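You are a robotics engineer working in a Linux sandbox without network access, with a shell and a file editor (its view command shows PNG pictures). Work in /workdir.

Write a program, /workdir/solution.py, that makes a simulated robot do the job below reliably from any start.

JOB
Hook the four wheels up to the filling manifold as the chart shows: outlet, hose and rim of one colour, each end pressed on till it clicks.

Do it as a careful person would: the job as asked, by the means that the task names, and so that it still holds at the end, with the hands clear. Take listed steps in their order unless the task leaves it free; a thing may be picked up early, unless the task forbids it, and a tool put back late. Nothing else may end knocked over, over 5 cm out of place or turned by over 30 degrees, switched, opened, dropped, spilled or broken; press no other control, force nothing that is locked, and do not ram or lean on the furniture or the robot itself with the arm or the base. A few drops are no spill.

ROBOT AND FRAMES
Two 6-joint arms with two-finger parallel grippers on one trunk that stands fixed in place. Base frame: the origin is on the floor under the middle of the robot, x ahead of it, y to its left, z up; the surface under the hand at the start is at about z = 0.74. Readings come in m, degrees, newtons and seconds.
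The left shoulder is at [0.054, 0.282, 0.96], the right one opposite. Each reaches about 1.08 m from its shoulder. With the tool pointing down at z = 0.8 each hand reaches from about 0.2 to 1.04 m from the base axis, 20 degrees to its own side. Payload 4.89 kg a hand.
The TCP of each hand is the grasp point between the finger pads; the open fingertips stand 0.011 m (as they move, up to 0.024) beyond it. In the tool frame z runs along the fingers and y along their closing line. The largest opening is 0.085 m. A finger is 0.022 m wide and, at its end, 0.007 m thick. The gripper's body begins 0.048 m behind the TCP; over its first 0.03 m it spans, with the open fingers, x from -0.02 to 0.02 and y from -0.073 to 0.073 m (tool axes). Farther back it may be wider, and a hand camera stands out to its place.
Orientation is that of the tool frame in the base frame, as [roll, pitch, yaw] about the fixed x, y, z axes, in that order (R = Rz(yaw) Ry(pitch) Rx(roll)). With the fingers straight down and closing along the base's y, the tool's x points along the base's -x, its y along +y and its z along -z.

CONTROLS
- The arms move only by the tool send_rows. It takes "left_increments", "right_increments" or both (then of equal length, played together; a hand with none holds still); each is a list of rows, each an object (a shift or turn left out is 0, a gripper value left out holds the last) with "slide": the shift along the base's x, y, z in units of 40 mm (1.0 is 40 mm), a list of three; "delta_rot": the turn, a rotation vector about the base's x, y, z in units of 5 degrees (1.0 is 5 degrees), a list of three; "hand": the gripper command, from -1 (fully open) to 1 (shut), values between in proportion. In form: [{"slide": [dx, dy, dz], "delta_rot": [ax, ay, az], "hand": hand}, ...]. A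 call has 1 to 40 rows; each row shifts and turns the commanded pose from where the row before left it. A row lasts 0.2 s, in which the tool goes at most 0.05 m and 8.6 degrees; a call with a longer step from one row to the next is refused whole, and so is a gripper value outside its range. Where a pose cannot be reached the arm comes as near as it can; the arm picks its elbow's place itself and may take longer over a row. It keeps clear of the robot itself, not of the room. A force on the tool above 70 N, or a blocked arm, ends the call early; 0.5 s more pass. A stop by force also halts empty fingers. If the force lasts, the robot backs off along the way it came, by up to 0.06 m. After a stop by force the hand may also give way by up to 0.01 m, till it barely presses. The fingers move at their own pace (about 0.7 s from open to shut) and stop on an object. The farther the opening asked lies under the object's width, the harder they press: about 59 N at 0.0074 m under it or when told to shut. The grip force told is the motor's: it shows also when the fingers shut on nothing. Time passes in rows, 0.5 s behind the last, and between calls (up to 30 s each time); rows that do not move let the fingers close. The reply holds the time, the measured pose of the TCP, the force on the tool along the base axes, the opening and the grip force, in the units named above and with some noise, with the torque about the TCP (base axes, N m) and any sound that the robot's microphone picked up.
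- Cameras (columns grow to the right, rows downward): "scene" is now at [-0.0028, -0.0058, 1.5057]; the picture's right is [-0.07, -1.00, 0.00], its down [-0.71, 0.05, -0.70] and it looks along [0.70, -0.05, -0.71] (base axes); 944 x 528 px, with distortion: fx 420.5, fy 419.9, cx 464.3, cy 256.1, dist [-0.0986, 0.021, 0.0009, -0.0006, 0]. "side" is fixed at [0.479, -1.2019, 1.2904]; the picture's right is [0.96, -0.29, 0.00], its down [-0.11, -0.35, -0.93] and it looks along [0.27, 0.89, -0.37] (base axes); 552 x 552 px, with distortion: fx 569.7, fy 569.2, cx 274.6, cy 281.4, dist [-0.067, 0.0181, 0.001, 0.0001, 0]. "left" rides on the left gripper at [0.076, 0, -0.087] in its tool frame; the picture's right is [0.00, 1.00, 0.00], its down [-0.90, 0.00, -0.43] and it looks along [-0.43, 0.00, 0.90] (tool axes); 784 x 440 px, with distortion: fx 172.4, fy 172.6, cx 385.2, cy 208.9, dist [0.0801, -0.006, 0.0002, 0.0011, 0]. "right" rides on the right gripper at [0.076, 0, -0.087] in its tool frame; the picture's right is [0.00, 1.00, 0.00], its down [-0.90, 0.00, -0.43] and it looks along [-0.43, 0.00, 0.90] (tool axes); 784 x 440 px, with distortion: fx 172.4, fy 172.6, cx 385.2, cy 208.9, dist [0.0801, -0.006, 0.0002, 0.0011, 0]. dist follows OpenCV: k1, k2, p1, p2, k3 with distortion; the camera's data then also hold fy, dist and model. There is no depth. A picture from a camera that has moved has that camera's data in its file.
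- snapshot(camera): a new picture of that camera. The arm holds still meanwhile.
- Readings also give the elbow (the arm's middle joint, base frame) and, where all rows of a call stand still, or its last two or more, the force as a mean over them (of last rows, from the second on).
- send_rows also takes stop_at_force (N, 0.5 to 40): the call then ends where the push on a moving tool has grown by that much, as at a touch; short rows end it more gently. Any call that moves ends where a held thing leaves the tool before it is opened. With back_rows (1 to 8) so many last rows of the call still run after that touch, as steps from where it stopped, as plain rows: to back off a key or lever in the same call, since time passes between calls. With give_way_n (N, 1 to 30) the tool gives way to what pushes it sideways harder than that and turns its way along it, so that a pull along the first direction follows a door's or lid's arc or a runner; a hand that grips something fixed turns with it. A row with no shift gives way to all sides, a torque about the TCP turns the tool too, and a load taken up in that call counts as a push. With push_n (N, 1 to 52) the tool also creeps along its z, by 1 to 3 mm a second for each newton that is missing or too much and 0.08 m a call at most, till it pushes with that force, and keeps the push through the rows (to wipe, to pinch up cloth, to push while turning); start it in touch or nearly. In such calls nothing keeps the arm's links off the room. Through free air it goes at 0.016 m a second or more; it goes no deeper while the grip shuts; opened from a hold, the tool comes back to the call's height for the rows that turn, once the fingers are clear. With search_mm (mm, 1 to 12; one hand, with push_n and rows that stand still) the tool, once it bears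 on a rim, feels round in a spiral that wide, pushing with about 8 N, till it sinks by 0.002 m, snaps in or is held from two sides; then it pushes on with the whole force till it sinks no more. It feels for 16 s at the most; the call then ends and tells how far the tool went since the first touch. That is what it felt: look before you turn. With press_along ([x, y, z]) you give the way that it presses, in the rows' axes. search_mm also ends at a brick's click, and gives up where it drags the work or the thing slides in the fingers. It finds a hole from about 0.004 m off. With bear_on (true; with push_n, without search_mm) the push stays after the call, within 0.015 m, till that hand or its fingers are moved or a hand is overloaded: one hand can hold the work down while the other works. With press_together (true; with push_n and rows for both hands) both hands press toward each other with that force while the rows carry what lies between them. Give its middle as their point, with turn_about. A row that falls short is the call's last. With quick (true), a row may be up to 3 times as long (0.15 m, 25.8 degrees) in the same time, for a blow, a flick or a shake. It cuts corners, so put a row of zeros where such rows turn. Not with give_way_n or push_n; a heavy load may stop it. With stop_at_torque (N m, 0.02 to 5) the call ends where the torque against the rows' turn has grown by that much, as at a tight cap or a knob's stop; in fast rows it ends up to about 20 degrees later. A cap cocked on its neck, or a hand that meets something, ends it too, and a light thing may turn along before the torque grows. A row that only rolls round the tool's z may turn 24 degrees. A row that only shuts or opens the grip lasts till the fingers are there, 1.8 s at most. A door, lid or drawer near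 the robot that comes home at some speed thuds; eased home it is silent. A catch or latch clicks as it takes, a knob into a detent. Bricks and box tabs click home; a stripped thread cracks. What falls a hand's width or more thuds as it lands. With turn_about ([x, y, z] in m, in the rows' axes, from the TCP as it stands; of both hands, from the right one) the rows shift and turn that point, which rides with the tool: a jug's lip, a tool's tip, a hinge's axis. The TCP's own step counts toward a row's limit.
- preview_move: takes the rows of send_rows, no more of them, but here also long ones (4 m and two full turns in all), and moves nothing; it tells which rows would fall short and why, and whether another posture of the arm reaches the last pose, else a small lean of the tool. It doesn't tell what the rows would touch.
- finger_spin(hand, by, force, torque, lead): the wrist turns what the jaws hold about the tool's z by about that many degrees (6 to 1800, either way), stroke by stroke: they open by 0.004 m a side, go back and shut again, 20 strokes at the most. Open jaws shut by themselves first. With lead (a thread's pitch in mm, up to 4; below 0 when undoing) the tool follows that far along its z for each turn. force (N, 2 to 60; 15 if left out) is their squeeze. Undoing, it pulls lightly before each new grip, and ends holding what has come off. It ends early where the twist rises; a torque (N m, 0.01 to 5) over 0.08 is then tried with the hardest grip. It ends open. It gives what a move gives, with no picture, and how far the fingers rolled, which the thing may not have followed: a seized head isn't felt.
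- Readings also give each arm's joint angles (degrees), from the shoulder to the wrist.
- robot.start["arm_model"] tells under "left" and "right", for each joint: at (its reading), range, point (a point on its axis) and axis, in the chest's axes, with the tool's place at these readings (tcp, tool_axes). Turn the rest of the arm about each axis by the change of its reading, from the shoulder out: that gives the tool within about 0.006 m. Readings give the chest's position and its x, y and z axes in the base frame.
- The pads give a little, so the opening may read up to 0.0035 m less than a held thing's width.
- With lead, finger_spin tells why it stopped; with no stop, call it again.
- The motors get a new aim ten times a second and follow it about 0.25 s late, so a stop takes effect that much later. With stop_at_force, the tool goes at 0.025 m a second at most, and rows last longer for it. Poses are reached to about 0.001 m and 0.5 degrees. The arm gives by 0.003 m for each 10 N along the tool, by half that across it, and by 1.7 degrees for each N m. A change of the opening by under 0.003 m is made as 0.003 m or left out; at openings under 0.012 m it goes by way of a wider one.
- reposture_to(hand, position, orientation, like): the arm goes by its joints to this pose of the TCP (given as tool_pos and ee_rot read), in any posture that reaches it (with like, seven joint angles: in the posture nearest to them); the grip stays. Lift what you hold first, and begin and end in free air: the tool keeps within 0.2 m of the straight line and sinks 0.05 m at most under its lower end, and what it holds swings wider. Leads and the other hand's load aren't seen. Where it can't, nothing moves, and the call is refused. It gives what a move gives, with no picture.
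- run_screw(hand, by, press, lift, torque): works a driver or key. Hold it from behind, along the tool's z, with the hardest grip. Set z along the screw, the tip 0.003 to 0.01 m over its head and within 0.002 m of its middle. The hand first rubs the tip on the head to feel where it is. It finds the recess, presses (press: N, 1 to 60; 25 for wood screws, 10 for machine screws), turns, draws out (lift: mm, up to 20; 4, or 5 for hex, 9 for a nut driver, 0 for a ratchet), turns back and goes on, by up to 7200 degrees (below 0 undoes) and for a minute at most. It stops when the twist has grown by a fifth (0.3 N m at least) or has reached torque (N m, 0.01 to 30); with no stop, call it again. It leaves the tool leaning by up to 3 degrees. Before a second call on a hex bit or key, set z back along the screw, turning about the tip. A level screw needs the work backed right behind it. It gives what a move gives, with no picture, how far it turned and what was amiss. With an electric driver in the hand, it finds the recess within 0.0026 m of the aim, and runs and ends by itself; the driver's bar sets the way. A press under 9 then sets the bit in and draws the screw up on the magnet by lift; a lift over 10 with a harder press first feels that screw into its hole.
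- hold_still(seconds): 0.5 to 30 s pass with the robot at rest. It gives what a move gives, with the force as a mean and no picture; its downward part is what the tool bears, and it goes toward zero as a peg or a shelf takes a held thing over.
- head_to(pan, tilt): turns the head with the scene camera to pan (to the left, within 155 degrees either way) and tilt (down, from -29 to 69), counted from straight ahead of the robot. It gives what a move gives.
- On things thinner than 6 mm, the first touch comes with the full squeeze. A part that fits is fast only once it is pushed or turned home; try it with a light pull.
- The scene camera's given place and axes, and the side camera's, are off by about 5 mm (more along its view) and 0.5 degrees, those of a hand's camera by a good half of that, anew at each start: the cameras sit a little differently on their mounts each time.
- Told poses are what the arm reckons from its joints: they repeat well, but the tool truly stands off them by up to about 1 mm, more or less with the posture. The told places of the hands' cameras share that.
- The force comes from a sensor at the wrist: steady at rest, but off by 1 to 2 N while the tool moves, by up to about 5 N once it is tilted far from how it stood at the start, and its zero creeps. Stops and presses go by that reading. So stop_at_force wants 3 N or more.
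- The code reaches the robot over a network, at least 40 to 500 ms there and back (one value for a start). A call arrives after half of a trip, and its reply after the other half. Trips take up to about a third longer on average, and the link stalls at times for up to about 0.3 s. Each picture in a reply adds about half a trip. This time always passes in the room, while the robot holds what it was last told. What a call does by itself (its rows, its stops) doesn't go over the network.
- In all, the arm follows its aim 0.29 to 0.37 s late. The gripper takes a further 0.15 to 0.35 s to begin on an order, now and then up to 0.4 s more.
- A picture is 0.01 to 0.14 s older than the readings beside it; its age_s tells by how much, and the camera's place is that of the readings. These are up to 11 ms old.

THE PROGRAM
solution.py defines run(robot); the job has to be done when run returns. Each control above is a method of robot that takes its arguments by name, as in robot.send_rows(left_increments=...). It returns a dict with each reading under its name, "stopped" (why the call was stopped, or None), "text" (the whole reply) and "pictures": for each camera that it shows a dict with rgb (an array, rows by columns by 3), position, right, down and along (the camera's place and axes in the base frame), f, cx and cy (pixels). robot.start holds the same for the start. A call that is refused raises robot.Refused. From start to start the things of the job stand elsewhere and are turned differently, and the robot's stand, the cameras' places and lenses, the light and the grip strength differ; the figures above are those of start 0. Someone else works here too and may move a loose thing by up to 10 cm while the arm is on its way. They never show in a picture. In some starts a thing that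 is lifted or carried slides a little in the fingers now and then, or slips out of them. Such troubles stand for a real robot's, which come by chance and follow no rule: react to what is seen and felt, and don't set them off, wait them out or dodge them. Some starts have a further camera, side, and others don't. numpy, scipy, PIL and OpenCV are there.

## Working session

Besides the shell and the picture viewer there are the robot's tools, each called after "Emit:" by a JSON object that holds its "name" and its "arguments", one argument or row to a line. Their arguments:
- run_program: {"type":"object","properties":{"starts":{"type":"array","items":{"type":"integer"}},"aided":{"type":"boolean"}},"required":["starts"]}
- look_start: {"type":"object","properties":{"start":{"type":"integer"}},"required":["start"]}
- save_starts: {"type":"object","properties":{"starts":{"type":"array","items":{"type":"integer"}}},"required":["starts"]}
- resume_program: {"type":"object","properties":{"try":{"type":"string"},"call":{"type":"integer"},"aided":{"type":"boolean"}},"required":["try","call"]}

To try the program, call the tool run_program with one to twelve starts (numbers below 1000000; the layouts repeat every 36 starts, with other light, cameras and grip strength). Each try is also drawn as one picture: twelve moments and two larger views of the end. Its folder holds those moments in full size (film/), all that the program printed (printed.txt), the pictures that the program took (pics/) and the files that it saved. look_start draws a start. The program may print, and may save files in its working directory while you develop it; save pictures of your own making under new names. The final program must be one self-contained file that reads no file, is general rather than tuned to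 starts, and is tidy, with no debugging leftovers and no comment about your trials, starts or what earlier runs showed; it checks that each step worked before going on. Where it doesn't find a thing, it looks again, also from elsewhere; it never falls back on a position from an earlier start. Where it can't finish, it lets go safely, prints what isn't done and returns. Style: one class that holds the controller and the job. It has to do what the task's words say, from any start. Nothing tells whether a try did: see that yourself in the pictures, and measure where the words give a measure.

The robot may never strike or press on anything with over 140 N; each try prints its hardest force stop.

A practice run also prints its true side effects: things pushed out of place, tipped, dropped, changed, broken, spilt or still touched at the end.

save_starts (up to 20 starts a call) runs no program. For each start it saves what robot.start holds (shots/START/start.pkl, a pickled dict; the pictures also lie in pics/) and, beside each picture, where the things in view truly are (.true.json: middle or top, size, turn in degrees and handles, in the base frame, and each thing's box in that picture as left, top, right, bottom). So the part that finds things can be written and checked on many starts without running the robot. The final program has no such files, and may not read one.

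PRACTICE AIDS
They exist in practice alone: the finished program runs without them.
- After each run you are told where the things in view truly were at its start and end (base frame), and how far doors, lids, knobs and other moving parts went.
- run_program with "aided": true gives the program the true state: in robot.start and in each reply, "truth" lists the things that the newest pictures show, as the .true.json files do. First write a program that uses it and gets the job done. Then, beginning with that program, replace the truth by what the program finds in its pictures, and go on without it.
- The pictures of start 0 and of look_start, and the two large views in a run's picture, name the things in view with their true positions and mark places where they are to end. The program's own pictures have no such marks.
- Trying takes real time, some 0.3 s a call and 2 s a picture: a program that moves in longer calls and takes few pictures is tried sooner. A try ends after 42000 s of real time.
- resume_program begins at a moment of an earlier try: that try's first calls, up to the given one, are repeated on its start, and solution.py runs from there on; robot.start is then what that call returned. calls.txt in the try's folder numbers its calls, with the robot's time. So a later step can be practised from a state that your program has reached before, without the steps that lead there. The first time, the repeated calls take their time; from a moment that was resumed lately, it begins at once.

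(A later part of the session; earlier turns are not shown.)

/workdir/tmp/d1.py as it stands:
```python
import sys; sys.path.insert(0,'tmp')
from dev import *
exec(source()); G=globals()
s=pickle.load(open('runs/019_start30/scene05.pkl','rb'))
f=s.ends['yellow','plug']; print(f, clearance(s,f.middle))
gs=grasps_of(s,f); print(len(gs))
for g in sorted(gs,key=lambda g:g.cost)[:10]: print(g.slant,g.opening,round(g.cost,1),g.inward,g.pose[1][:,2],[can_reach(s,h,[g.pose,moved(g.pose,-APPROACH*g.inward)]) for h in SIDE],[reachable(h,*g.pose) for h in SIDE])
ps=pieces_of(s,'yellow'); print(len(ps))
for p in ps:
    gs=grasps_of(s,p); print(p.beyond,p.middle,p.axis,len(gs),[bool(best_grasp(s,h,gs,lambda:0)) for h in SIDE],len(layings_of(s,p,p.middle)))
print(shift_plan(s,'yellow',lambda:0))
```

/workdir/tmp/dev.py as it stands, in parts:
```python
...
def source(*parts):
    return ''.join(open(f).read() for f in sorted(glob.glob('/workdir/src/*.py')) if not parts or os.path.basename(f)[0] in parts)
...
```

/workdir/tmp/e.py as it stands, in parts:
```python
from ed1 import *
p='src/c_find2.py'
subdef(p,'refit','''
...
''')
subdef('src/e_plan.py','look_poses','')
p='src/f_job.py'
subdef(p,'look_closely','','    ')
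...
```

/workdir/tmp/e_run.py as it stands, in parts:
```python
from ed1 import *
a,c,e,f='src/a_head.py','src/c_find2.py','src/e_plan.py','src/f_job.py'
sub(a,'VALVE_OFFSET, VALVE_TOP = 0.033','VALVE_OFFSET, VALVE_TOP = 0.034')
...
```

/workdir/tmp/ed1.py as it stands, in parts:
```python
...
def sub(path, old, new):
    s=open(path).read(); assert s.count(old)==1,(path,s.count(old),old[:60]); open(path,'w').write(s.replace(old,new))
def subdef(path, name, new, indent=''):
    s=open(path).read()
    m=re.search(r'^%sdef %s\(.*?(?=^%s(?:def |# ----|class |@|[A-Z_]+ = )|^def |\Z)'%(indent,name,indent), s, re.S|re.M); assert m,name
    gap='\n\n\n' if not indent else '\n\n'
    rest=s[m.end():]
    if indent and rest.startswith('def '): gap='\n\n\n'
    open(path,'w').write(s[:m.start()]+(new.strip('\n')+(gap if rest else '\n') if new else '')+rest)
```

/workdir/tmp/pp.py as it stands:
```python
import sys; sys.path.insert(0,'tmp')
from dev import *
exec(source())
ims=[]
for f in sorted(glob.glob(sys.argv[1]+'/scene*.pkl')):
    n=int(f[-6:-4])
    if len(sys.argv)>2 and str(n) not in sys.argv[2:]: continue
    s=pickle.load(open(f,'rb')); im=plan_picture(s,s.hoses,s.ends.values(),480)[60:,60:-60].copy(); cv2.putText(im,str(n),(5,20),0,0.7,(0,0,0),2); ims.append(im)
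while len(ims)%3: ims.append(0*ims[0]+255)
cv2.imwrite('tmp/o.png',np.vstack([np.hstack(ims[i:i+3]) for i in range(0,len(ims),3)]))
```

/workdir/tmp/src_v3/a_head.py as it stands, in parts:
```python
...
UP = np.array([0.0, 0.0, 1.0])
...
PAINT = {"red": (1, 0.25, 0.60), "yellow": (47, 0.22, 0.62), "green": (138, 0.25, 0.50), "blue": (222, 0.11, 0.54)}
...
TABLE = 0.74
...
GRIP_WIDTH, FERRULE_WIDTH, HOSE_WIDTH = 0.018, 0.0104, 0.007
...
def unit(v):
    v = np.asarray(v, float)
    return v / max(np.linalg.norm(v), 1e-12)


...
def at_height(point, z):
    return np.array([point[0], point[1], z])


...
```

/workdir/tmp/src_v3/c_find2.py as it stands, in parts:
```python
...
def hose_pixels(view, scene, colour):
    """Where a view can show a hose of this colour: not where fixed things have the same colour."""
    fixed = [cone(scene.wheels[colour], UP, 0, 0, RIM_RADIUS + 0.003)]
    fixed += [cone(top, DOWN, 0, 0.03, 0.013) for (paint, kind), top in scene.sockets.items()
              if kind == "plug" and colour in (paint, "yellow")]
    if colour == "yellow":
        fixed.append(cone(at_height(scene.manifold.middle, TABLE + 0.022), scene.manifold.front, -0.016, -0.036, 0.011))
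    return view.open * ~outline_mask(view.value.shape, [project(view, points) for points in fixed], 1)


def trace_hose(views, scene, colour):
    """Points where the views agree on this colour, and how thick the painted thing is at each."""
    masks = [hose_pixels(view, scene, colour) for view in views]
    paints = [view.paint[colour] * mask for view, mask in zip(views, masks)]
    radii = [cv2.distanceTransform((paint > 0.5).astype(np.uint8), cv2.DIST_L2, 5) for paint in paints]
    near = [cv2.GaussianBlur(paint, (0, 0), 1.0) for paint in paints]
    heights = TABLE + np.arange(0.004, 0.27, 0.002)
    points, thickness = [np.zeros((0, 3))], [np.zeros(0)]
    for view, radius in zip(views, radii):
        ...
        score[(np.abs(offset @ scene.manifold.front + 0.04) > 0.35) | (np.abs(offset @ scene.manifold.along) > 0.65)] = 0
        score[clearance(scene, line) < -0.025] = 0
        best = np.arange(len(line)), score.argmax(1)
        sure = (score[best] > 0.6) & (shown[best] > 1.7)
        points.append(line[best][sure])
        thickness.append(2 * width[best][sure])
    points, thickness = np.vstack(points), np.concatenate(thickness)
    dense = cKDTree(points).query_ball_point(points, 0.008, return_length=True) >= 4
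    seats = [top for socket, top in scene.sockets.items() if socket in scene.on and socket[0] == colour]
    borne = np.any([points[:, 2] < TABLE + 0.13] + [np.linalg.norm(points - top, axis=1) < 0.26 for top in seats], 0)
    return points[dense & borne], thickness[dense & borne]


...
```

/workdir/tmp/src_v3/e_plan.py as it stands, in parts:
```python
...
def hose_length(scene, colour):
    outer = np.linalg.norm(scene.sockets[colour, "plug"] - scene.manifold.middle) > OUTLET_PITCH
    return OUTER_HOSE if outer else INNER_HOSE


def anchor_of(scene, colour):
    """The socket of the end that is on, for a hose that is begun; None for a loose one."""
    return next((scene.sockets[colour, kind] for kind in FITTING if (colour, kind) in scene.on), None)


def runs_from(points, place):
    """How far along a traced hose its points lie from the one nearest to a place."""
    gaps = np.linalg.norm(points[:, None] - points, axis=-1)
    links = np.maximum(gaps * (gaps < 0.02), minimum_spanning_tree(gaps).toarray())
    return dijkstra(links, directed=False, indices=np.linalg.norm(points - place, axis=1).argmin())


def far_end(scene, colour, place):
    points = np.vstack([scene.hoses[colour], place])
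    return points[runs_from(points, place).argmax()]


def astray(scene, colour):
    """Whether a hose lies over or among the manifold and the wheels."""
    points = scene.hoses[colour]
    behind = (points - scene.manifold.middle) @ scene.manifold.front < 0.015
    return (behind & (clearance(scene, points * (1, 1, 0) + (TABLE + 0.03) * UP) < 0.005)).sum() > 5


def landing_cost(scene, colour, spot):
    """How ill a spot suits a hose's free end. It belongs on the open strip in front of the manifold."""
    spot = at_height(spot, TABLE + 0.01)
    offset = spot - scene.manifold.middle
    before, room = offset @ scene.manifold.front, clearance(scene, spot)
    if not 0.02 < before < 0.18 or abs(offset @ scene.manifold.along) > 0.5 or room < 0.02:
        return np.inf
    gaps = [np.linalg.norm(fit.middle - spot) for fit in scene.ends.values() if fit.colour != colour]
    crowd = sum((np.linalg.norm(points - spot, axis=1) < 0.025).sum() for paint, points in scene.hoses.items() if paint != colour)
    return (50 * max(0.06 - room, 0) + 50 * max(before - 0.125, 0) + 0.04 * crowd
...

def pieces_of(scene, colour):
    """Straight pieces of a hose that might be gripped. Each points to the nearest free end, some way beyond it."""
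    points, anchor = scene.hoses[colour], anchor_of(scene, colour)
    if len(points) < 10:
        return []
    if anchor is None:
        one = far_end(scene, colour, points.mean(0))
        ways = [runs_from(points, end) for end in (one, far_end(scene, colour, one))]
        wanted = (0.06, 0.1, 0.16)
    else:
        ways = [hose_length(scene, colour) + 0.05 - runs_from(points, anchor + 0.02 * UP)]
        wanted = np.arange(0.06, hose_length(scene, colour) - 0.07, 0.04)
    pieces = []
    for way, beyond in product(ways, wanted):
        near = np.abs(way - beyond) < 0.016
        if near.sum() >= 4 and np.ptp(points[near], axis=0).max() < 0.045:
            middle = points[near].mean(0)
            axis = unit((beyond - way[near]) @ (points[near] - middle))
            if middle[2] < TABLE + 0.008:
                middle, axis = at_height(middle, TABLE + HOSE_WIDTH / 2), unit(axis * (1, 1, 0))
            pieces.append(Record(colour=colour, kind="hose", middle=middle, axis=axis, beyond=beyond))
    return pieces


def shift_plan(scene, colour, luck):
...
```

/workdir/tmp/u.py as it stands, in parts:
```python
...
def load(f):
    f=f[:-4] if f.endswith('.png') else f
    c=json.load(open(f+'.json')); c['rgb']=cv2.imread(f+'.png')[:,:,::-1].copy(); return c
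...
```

```bash
cd /workdir && cat > tmp/e1.py <<'E'
from ed1 import *
P='src/e_plan.py'; J='src/f_job.py'; C='src/c_find2.py'; A='src/a_head.py'
subdef(P,'far_end','''
def far_end(scene, colour, place):
    """The end of a loose hose that lies farther along it from a place."""
    ends = loose_ends(scene, colour)
    points = np.vstack([scene.hoses[colour], place] + ends)
    runs = runs_from(points, place)
    if len(ends) == 2:
        return ends[runs[-2:].argmax()]
    return points[np.argmax(runs * (runs < hose_length(scene, colour) + 0.08))]


def lying_on(scene, colour):
    """The colours of the hoses that lie across this one."""
    own, found = scene.hoses[colour], []
    for paint, points in scene.hoses.items():
        offsets = points[:, None] - own[own[:, 2] < TABLE + 0.03]
        near = (np.linalg.norm(offsets[..., :2], axis=-1) < 0.011) & (np.abs(offsets[..., 2]) < 0.025)
        if paint != colour and ((offsets[..., 2] * near).sum(1) > 0.003 * near.sum(1)).sum() >= 3:
            found.append(paint)
    return found
''')
sub(P,'''def runs_from(points, place):''','''def loose_ends(scene, colour):
    """Where the paint stops at those ends of a hose that were found lying loose."""
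    return [fit.middle + 0.01 * fit.axis for fit in scene.ends.values() if fit.colour == colour]


def runs_from(points, place):''')
subdef(P,'pieces_of','''
def pieces_of(scene, colour):
    """Straight pieces of a hose that might be gripped. Each points to the nearest free end, some way beyond it."""
    points, anchor, ends = scene.hoses[colour], anchor_of(scene, colour), loose_ends(scene, colour)
    if len(points) < 10:
        return []
    if anchor is None:
        one = far_end(scene, colour, points.mean(0))
        ways, wanted = [runs_from(points, end) for end in (one, far_end(scene, colour, one))], (0.06, 0.1, 0.16)
    else:
        length = hose_length(scene, colour)
        ways = [runs_from(points, end) for end in ends] + [length + 0.05 - runs_from(points, anchor + 0.02 * UP)]
        wanted = np.arange(0.06, length - 0.07, 0.03)
    pieces = []
    for way, beyond in product(ways, wanted):
        near = np.abs(way - beyond) < 0.016
        if near.sum() >= 4 and np.ptp(points[near], axis=0).max() < 0.045:
            middle = points[near].mean(0)
            axis = unit((beyond - way[near]) @ (points[near] - middle))
            if middle[2] < TABLE + 0.008:
                middle, axis = at_height(middle, TABLE + HOSE_WIDTH / 2), unit(axis * (1, 1, 0))
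            pieces.append(Record(colour=colour, kind="hose", middle=middle, axis=axis, beyond=beyond))
    return [piece for piece in pieces if all(np.linalg.norm(piece.middle - end) > 0.04 for end in ends)]
''')
# brass of other chucks is no part of the yellow hose
sub(C,'''    seats = [top for socket, top in scene.sockets.items() if socket in scene.on and socket[0] == colour]
''','''    for place in brass_of_others(scene) if colour == "yellow" else ():
        dense &= np.linalg.norm(points - place, axis=1) > 0.012
    seats = [top for socket, top in scene.sockets.items() if socket in scene.on and socket[0] == colour]
''')
sub(C,'''def trace_hose(''','''def brass_of_others(scene):
    """The brass collars of the chucks found so far, which pass for yellow paint."""
    return ([fit.middle + 0.017 * fit.axis for fit in scene.ends.values()]
            + [scene.sockets[end] for end in scene.on if end[0] != "yellow" and end[1] == "chuck"])


def trace_hose(''')
sub(C,'''    if colour == "yellow":
        for (paint, _), fit in scene.ends.items():
            thick &= (np.linalg.norm(points - fit.middle - 0.017 * fit.axis, axis=1) > 0.012) | (paint == colour)
''','')
sub(C,'for fit in scene.ends.values()]\n            +','for fit in scene.ends.values() if fit.kind == "chuck"]\n            +')
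E
PYTHONPATH=tmp python tmp/e1.py && cat > tmp/d2.py <<'E'
import sys; sys.path.insert(0,'tmp')
from dev import *
exec(source()); G=globals()
for f in sorted(glob.glob('runs/01[89]*/scene*.pkl')):
    s=pickle.load(open(f,'rb'))
    r={c:lying_on(s,c) for c in PAINT if lying_on(s,c)}
    if r: print(f[5:-4],r)
E
python tmp/d2.py; python tmp/d1.py
```

```text
018_start0/scene01 {'red': ['yellow'], 'green': ['blue', 'yellow'], 'blue': ['green', 'yellow']}
018_start0/scene02 {'red': ['yellow'], 'green': ['blue'], 'blue': ['green', 'yellow']}
018_start0/scene03 {'green': ['blue'], 'blue': ['yellow']}
018_start0/scene06 {'green': ['yellow']}
018_start12/scene01 {'green': ['yellow'], 'blue': ['red', 'yellow']}
018_start12/scene02 {'red': ['blue'], 'green': ['red', 'yellow'], 'blue': ['red', 'yellow']}
018_start12/scene03 {'red': ['blue'], 'green': ['red'], 'blue': ['red', 'yellow']}
018_start12/scene04 {'red': ['green', 'blue'], 'green': ['red'], 'blue': ['red']}
018_start12/scene05 {'green': ['red', 'yellow']}
018_start12/scene06 {'red': ['green'], 'green': ['yellow'], 'blue': ['red']}
018_start12/scene07 {'yellow': ['red']}
018_start12/scene08 {'yellow': ['red']}
018_start12/scene10 {'yellow': ['red']}
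018_start12/scene16 {'yellow': ['red']}
018_start15/scene01 {'red': ['yellow'], 'green': ['blue']}
018_start15/scene02 {'red': ['blue']}
018_start15/scene03 {'red': ['yellow'], 'green': ['yellow']}
018_start15/scene04 {'green': ['yellow']}
018_start15/scene05 {'green': ['yellow']}
018_start15/scene06 {'red': ['green', 'yellow']}
018_start15/scene07 {'red': ['yellow']}
018_start17/scene01 {'red': ['yellow']}
018_start17/scene03 {'green': ['yellow']}
018_start17/scene04 {'green': ['yellow'], 'blue': ['yellow']}
018_start17/scene05 {'red': ['yellow'], 'blue': ['yellow']}
018_start17/scene06 {'red': ['yellow'], 'blue': ['yellow']}
018_start17/scene07 {'red': ['yellow'], 'blue': ['yellow']}
018_start17/scene08 {'red': ['yellow'], 'green': ['yellow'], 'blue': ['yellow']}
018_start17/scene11 {'red': ['yellow']}
018_start17/scene13 {'red': ['yellow']}
018_start17/scene16 {'green': ['yellow']}
018_start3/scene01 {'blue': ['yellow']}
018_start3/scene02 {'red': ['green', 'yellow']}
018_start3/scene03 {'red': ['green']}
018_start3/scene04 {'red': ['green']}
018_start3/scene05 {'red': ['green']}
018_start3/scene06 {'red': ['green', 'yellow'], 'yellow': ['blue']}
018_start3/scene07 {'red': ['green', 'yellow']}
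018_start3/scene08 {'red': ['green']}
018_start3/scene09 {'red': ['green', 'yellow']}
018_start31/scene01 {'blue': ['red']}
018_start31/scene02 {'red': ['yellow'], 'green': ['yellow'], 'blue': ['yellow']}
018_start31/scene03 {'red': ['yellow'], 'green': ['red']}
018_start31/scene04 {'green': ['red']}
018_start31/scene05 {'red': ['yellow']}
018_start31/scene06 {'red': ['yellow'], 'green': ['red']}
018_start31/scene07 {'red': ['green', 'yellow'], 'green': ['red']}
018_start31/scene08 {'yellow': ['red']}
018_start31/scene10 {'yellow': ['red']}
018_start31/scene11 {'yellow': ['red']}
018_start31/scene12 {'red': ['yellow']}
018_start5/scene02 {'green': ['yellow']}
018_start5/scene04 {'red': ['blue'], 'yellow': ['blue']}
018_start5/scene07 {'red': ['yellow']}
018_start5/scene08 {'red': ['yellow'], 'yellow': ['red']}
018_start6/scene01 {'red': ['yellow'], 'yellow': ['red'], 'green': ['yellow'], 'blue': ['yellow']}
018_start6/scene02 {'green': ['red']}
018_start6/scene03 {'green': ['red']}
018_start6/scene04 {'green': ['red']}
018_start6/scene05 {'green': ['red']}
018_start6/scene06 {'green': ['red', 'yellow']}
018_start6/scene07 {'green': ['red']}
018_start6/scene08 {'green': ['red']}
019_start12/scene01 {'green': ['yellow'], 'blue': ['red', 'yellow']}
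019_start12/scene02 {'red': ['green'], 'green': ['red', 'yellow'], 'blue': ['red']}
019_start12/scene03 {'red': ['yellow'], 'green': ['red']}
019_start12/scene04 {'red': ['yellow'], 'green': ['red']}
019_start12/scene05 {'red': ['green', 'yellow'], 'green': ['red', 'yellow']}
019_start12/scene06 {'red': ['yellow'], 'green': ['red', 'yellow']}
019_start12/scene07 {'red': ['yellow'], 'green': ['red', 'yellow']}
019_start12/scene08 {'red': ['yellow'], 'green': ['yellow']}
019_start12/scene09 {'red': ['yellow'], 'green': ['yellow']}
019_start12/scene10 {'yellow': ['red'], 'green': ['red', 'yellow']}
019_start12/scene11 {'green': ['yellow']}
019_start17/scene01 {'red': ['yellow'], 'green': ['yellow']}
019_start17/scene03 {'red': ['yellow'], 'green': ['yellow']}
019_start17/scene04 {'red': ['yellow'], 'green': ['yellow']}
019_start17/scene05 {'red': ['yellow']}
019_start17/scene06 {'red': ['yellow']}
019_start17/scene07 {'red': ['yellow']}
019_start17/scene08 {'red': ['yellow']}
019_start17/scene09 {'red': ['yellow']}
019_start2/scene01 {'red': ['green', 'yellow'], 'green': ['red', 'yellow'], 'blue': ['yellow']}
019_start2/scene02 {'red': ['green', 'yellow'], 'green': ['red', 'yellow'], 'blue': ['yellow']}
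019_start2/scene03 {'red': ['green', 'yellow'], 'green': ['yellow'], 'blue': ['yellow']}
019_start2/scene04 {'red': ['green', 'yellow'], 'green': ['red', 'yellow']}
019_start2/scene05 {'red': ['green', 'yellow'], 'green': ['red', 'yellow']}
019_start2/scene06 {'red': ['green', 'yellow'], 'green': ['red', 'yellow']}
019_start2/scene07 {'red': ['green', 'yellow'], 'green': ['red', 'yellow']}
019_start2/scene08 {'green': ['yellow']}
019_start24/scene01 {'red': ['yellow'], 'yellow': ['red'], 'green': ['yellow']}
019_start24/scene02 {'green': ['red', 'yellow'], 'blue': ['red']}
019_start24/scene03 {'red': ['green'], 'green': ['red', 'yellow'], 'blue': ['red', 'yellow']}
019_start24/scene04 {'red': ['green'], 'green': ['red', 'yellow'], 'blue': ['red', 'yellow']}
019_start24/scene05 {'red': ['yellow'], 'green': ['red', 'yellow']}
019_start24/scene06 {'red': ['green', 'yellow'], 'green': ['red', 'yellow']}
019_start24/scene07 {'red': ['green'], 'green': ['red']}
019_start24/scene08 {'red': ['green', 'yellow'], 'green': ['red']}
019_start24/scene09 {'yellow': ['red']}
019_start24/scene12 {'yellow': ['red']}
019_start24/scene13 {'yellow': ['red']}
019_start24/scene14 {'yellow': ['red']}
019_start24/scene17 {'yellow': ['red']}
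019_start26/scene01 {'red': ['yellow'], 'yellow': ['green'], 'blue': ['green']}
019_start26/scene02 {'red': ['yellow'], 'yellow': ['green'], 'green': ['blue', 'yellow'], 'blue': ['green']}
019_start26/scene03 {'red': ['yellow'], 'green': ['blue', 'yellow'], 'blue': ['green']}
019_start26/scene04 {'red': ['yellow'], 'green': ['blue', 'yellow'], 'blue': ['green']}
019_start26/scene05 {'red': ['yellow'], 'green': ['yellow']}
019_start26/scene07 {'red': ['yellow'], 'green': ['yellow']}
019_start26/scene08 {'red': ['yellow'], 'green': ['yellow']}
019_start26/scene09 {'green': ['yellow']}
019_start30/scene01 {'red': ['yellow'], 'green': ['yellow']}
019_start30/scene02 {'red': ['green', 'yellow'], 'green': ['red']}
019_start30/scene03 {'red': ['green', 'yellow'], 'green': ['red', 'yellow']}
019_start30/scene04 {'red': ['green', 'yellow'], 'green': ['red', 'yellow']}
019_start30/scene05 {'red': ['green', 'yellow'], 'green': ['red']}
019_start30/scene06 {'red': ['yellow']}
019_start30/scene07 {'red': ['yellow']}
019_start30/scene08 {'red': ['yellow']}
019_start7/scene01 {'red': ['yellow'], 'green': ['yellow']}
019_start7/scene02 {'red': ['yellow'], 'green': ['yellow']}
019_start7/scene03 {'green': ['yellow']}
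019_start7/scene04 {'red': ['yellow'], 'green': ['yellow']}
019_start7/scene05 {'red': ['yellow'], 'green': ['yellow']}
019_start7/scene06 {'red': ['yellow'], 'green': ['yellow']}
019_start7/scene07 {'red': ['yellow']}
019_start7/scene08 {'red': ['yellow']}
019_start9/scene01 {'red': ['yellow'], 'green': ['yellow']}
019_start9/scene02 {'red': ['yellow'], 'green': ['yellow']}
019_start9/scene03 {'green': ['yellow']}
019_start9/scene04 {'red': ['yellow'], 'green': ['yellow']}
019_start9/scene05 {'red': ['yellow'], 'green': ['yellow']}
019_start9/scene06 {'red': ['yellow']}
019_start9/scene07 {'red': ['yellow']}
namespace(colour='yellow', kind='plug', middle=array([0.8201, 0.1697, 0.7564]), axis=array([-0.4987,  0.761 , -0.4149]), misfit=np.float64(0.2564857673717909)) 0.021666221452999943
0
5
0.06 [0.8456 0.1307 0.7764] [-0.4767  0.7795 -0.4063] 0 [False, False] 18
0.09 [0.8538 0.1093 0.7864] [ 0.0604  0.92   -0.3871] 0 [False, False] 18
0.15 [0.8891 0.0875 0.8343] [-0.565  -0.6323 -0.5301] 12 [True, True] 18
0.18 [0.8932 0.0879 0.8546] [ 0.1425  0.2748 -0.9509] 31 [True, True] 18
0.21 [0.9001 0.0682 0.8831] [-0.3486  0.8205 -0.453 ] 98 [True, True] 18
namespace(hand='left', fit=namespace(colour='yellow', kind='hose', middle=array([0.9001, 0.0682, 0.8831]), axis=array([-0.3486,  0.8205, -0.453 ]), beyond=np.float64(0.21)), grasp=namespace(pose=(array([0.8963, 0.0772, 0.8914]), array([[-0.3486,  0.9204,  0.1771],
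       [ 0.8205,  0.391 , -0.4169],
       [-0.453 ,  0.    , -0.8915]])), inward=array([ 0.1771, -0.4169, -0.8915]), opening=0.036, slant=90, cost=np.float64(0.054241923618872534), held=namespace(middle=array([-0.005 , -0.    ,  0.0119]), axis=array([ 1., -0., -0.]))), seating=None, goal=(array([0.8285, 0.0334, 0.9033]), array([[-0.7431, -0.6691,  0.    ],
       [-0.6691,  0.7431,  0.    ],
       [-0.    ,  0.    , -1.    ]])), lift=[(array([0.8612, 0.0881, 0.9649]), array([[-0.391 ,  0.9204,  0.    ],
       [ 0.9204,  0.391 , -0.    ],
       [-0.    ,  0.    , -1.    ]]))], carry=[(array([0.856 , 0.0757, 0.9649]), array([[-0.391 ,  0.9204,  0.    ],
       [ 0.9204,  0.391 , -0.    ],
       [-0.    ,  0.    , -1.    ]])), (array([0.8501, 0.0597, 0.9649]), array([[-0.8602,  0.5099,  0.    ],
       [ 0.5099,  0.8602, -0.    ],
       [-0.    ,  0.    , -1.    ]])), (array([0.8487, 0.044 , 0.9649]), array([[-0.9951, -0.0988,  0.    ],
       [-0.0988,  0.9951,  0.    ],
       [-0.    ,  0.    , -1.    ]])), (array([0.8285, 0.0334, 0.9433]), array([[-0.7431, -0.6691,  0.    ],
       [-0.6691,  0.7431,  0.    ],
       [-0.    ,  0.    , -1.    ]]))], cost=np.float64(7.616974978765483))
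```

```bash
cd /workdir && python tmp/pp.py runs/019_start24 1 2 6 7 8 9
```

```text
(no output)
```

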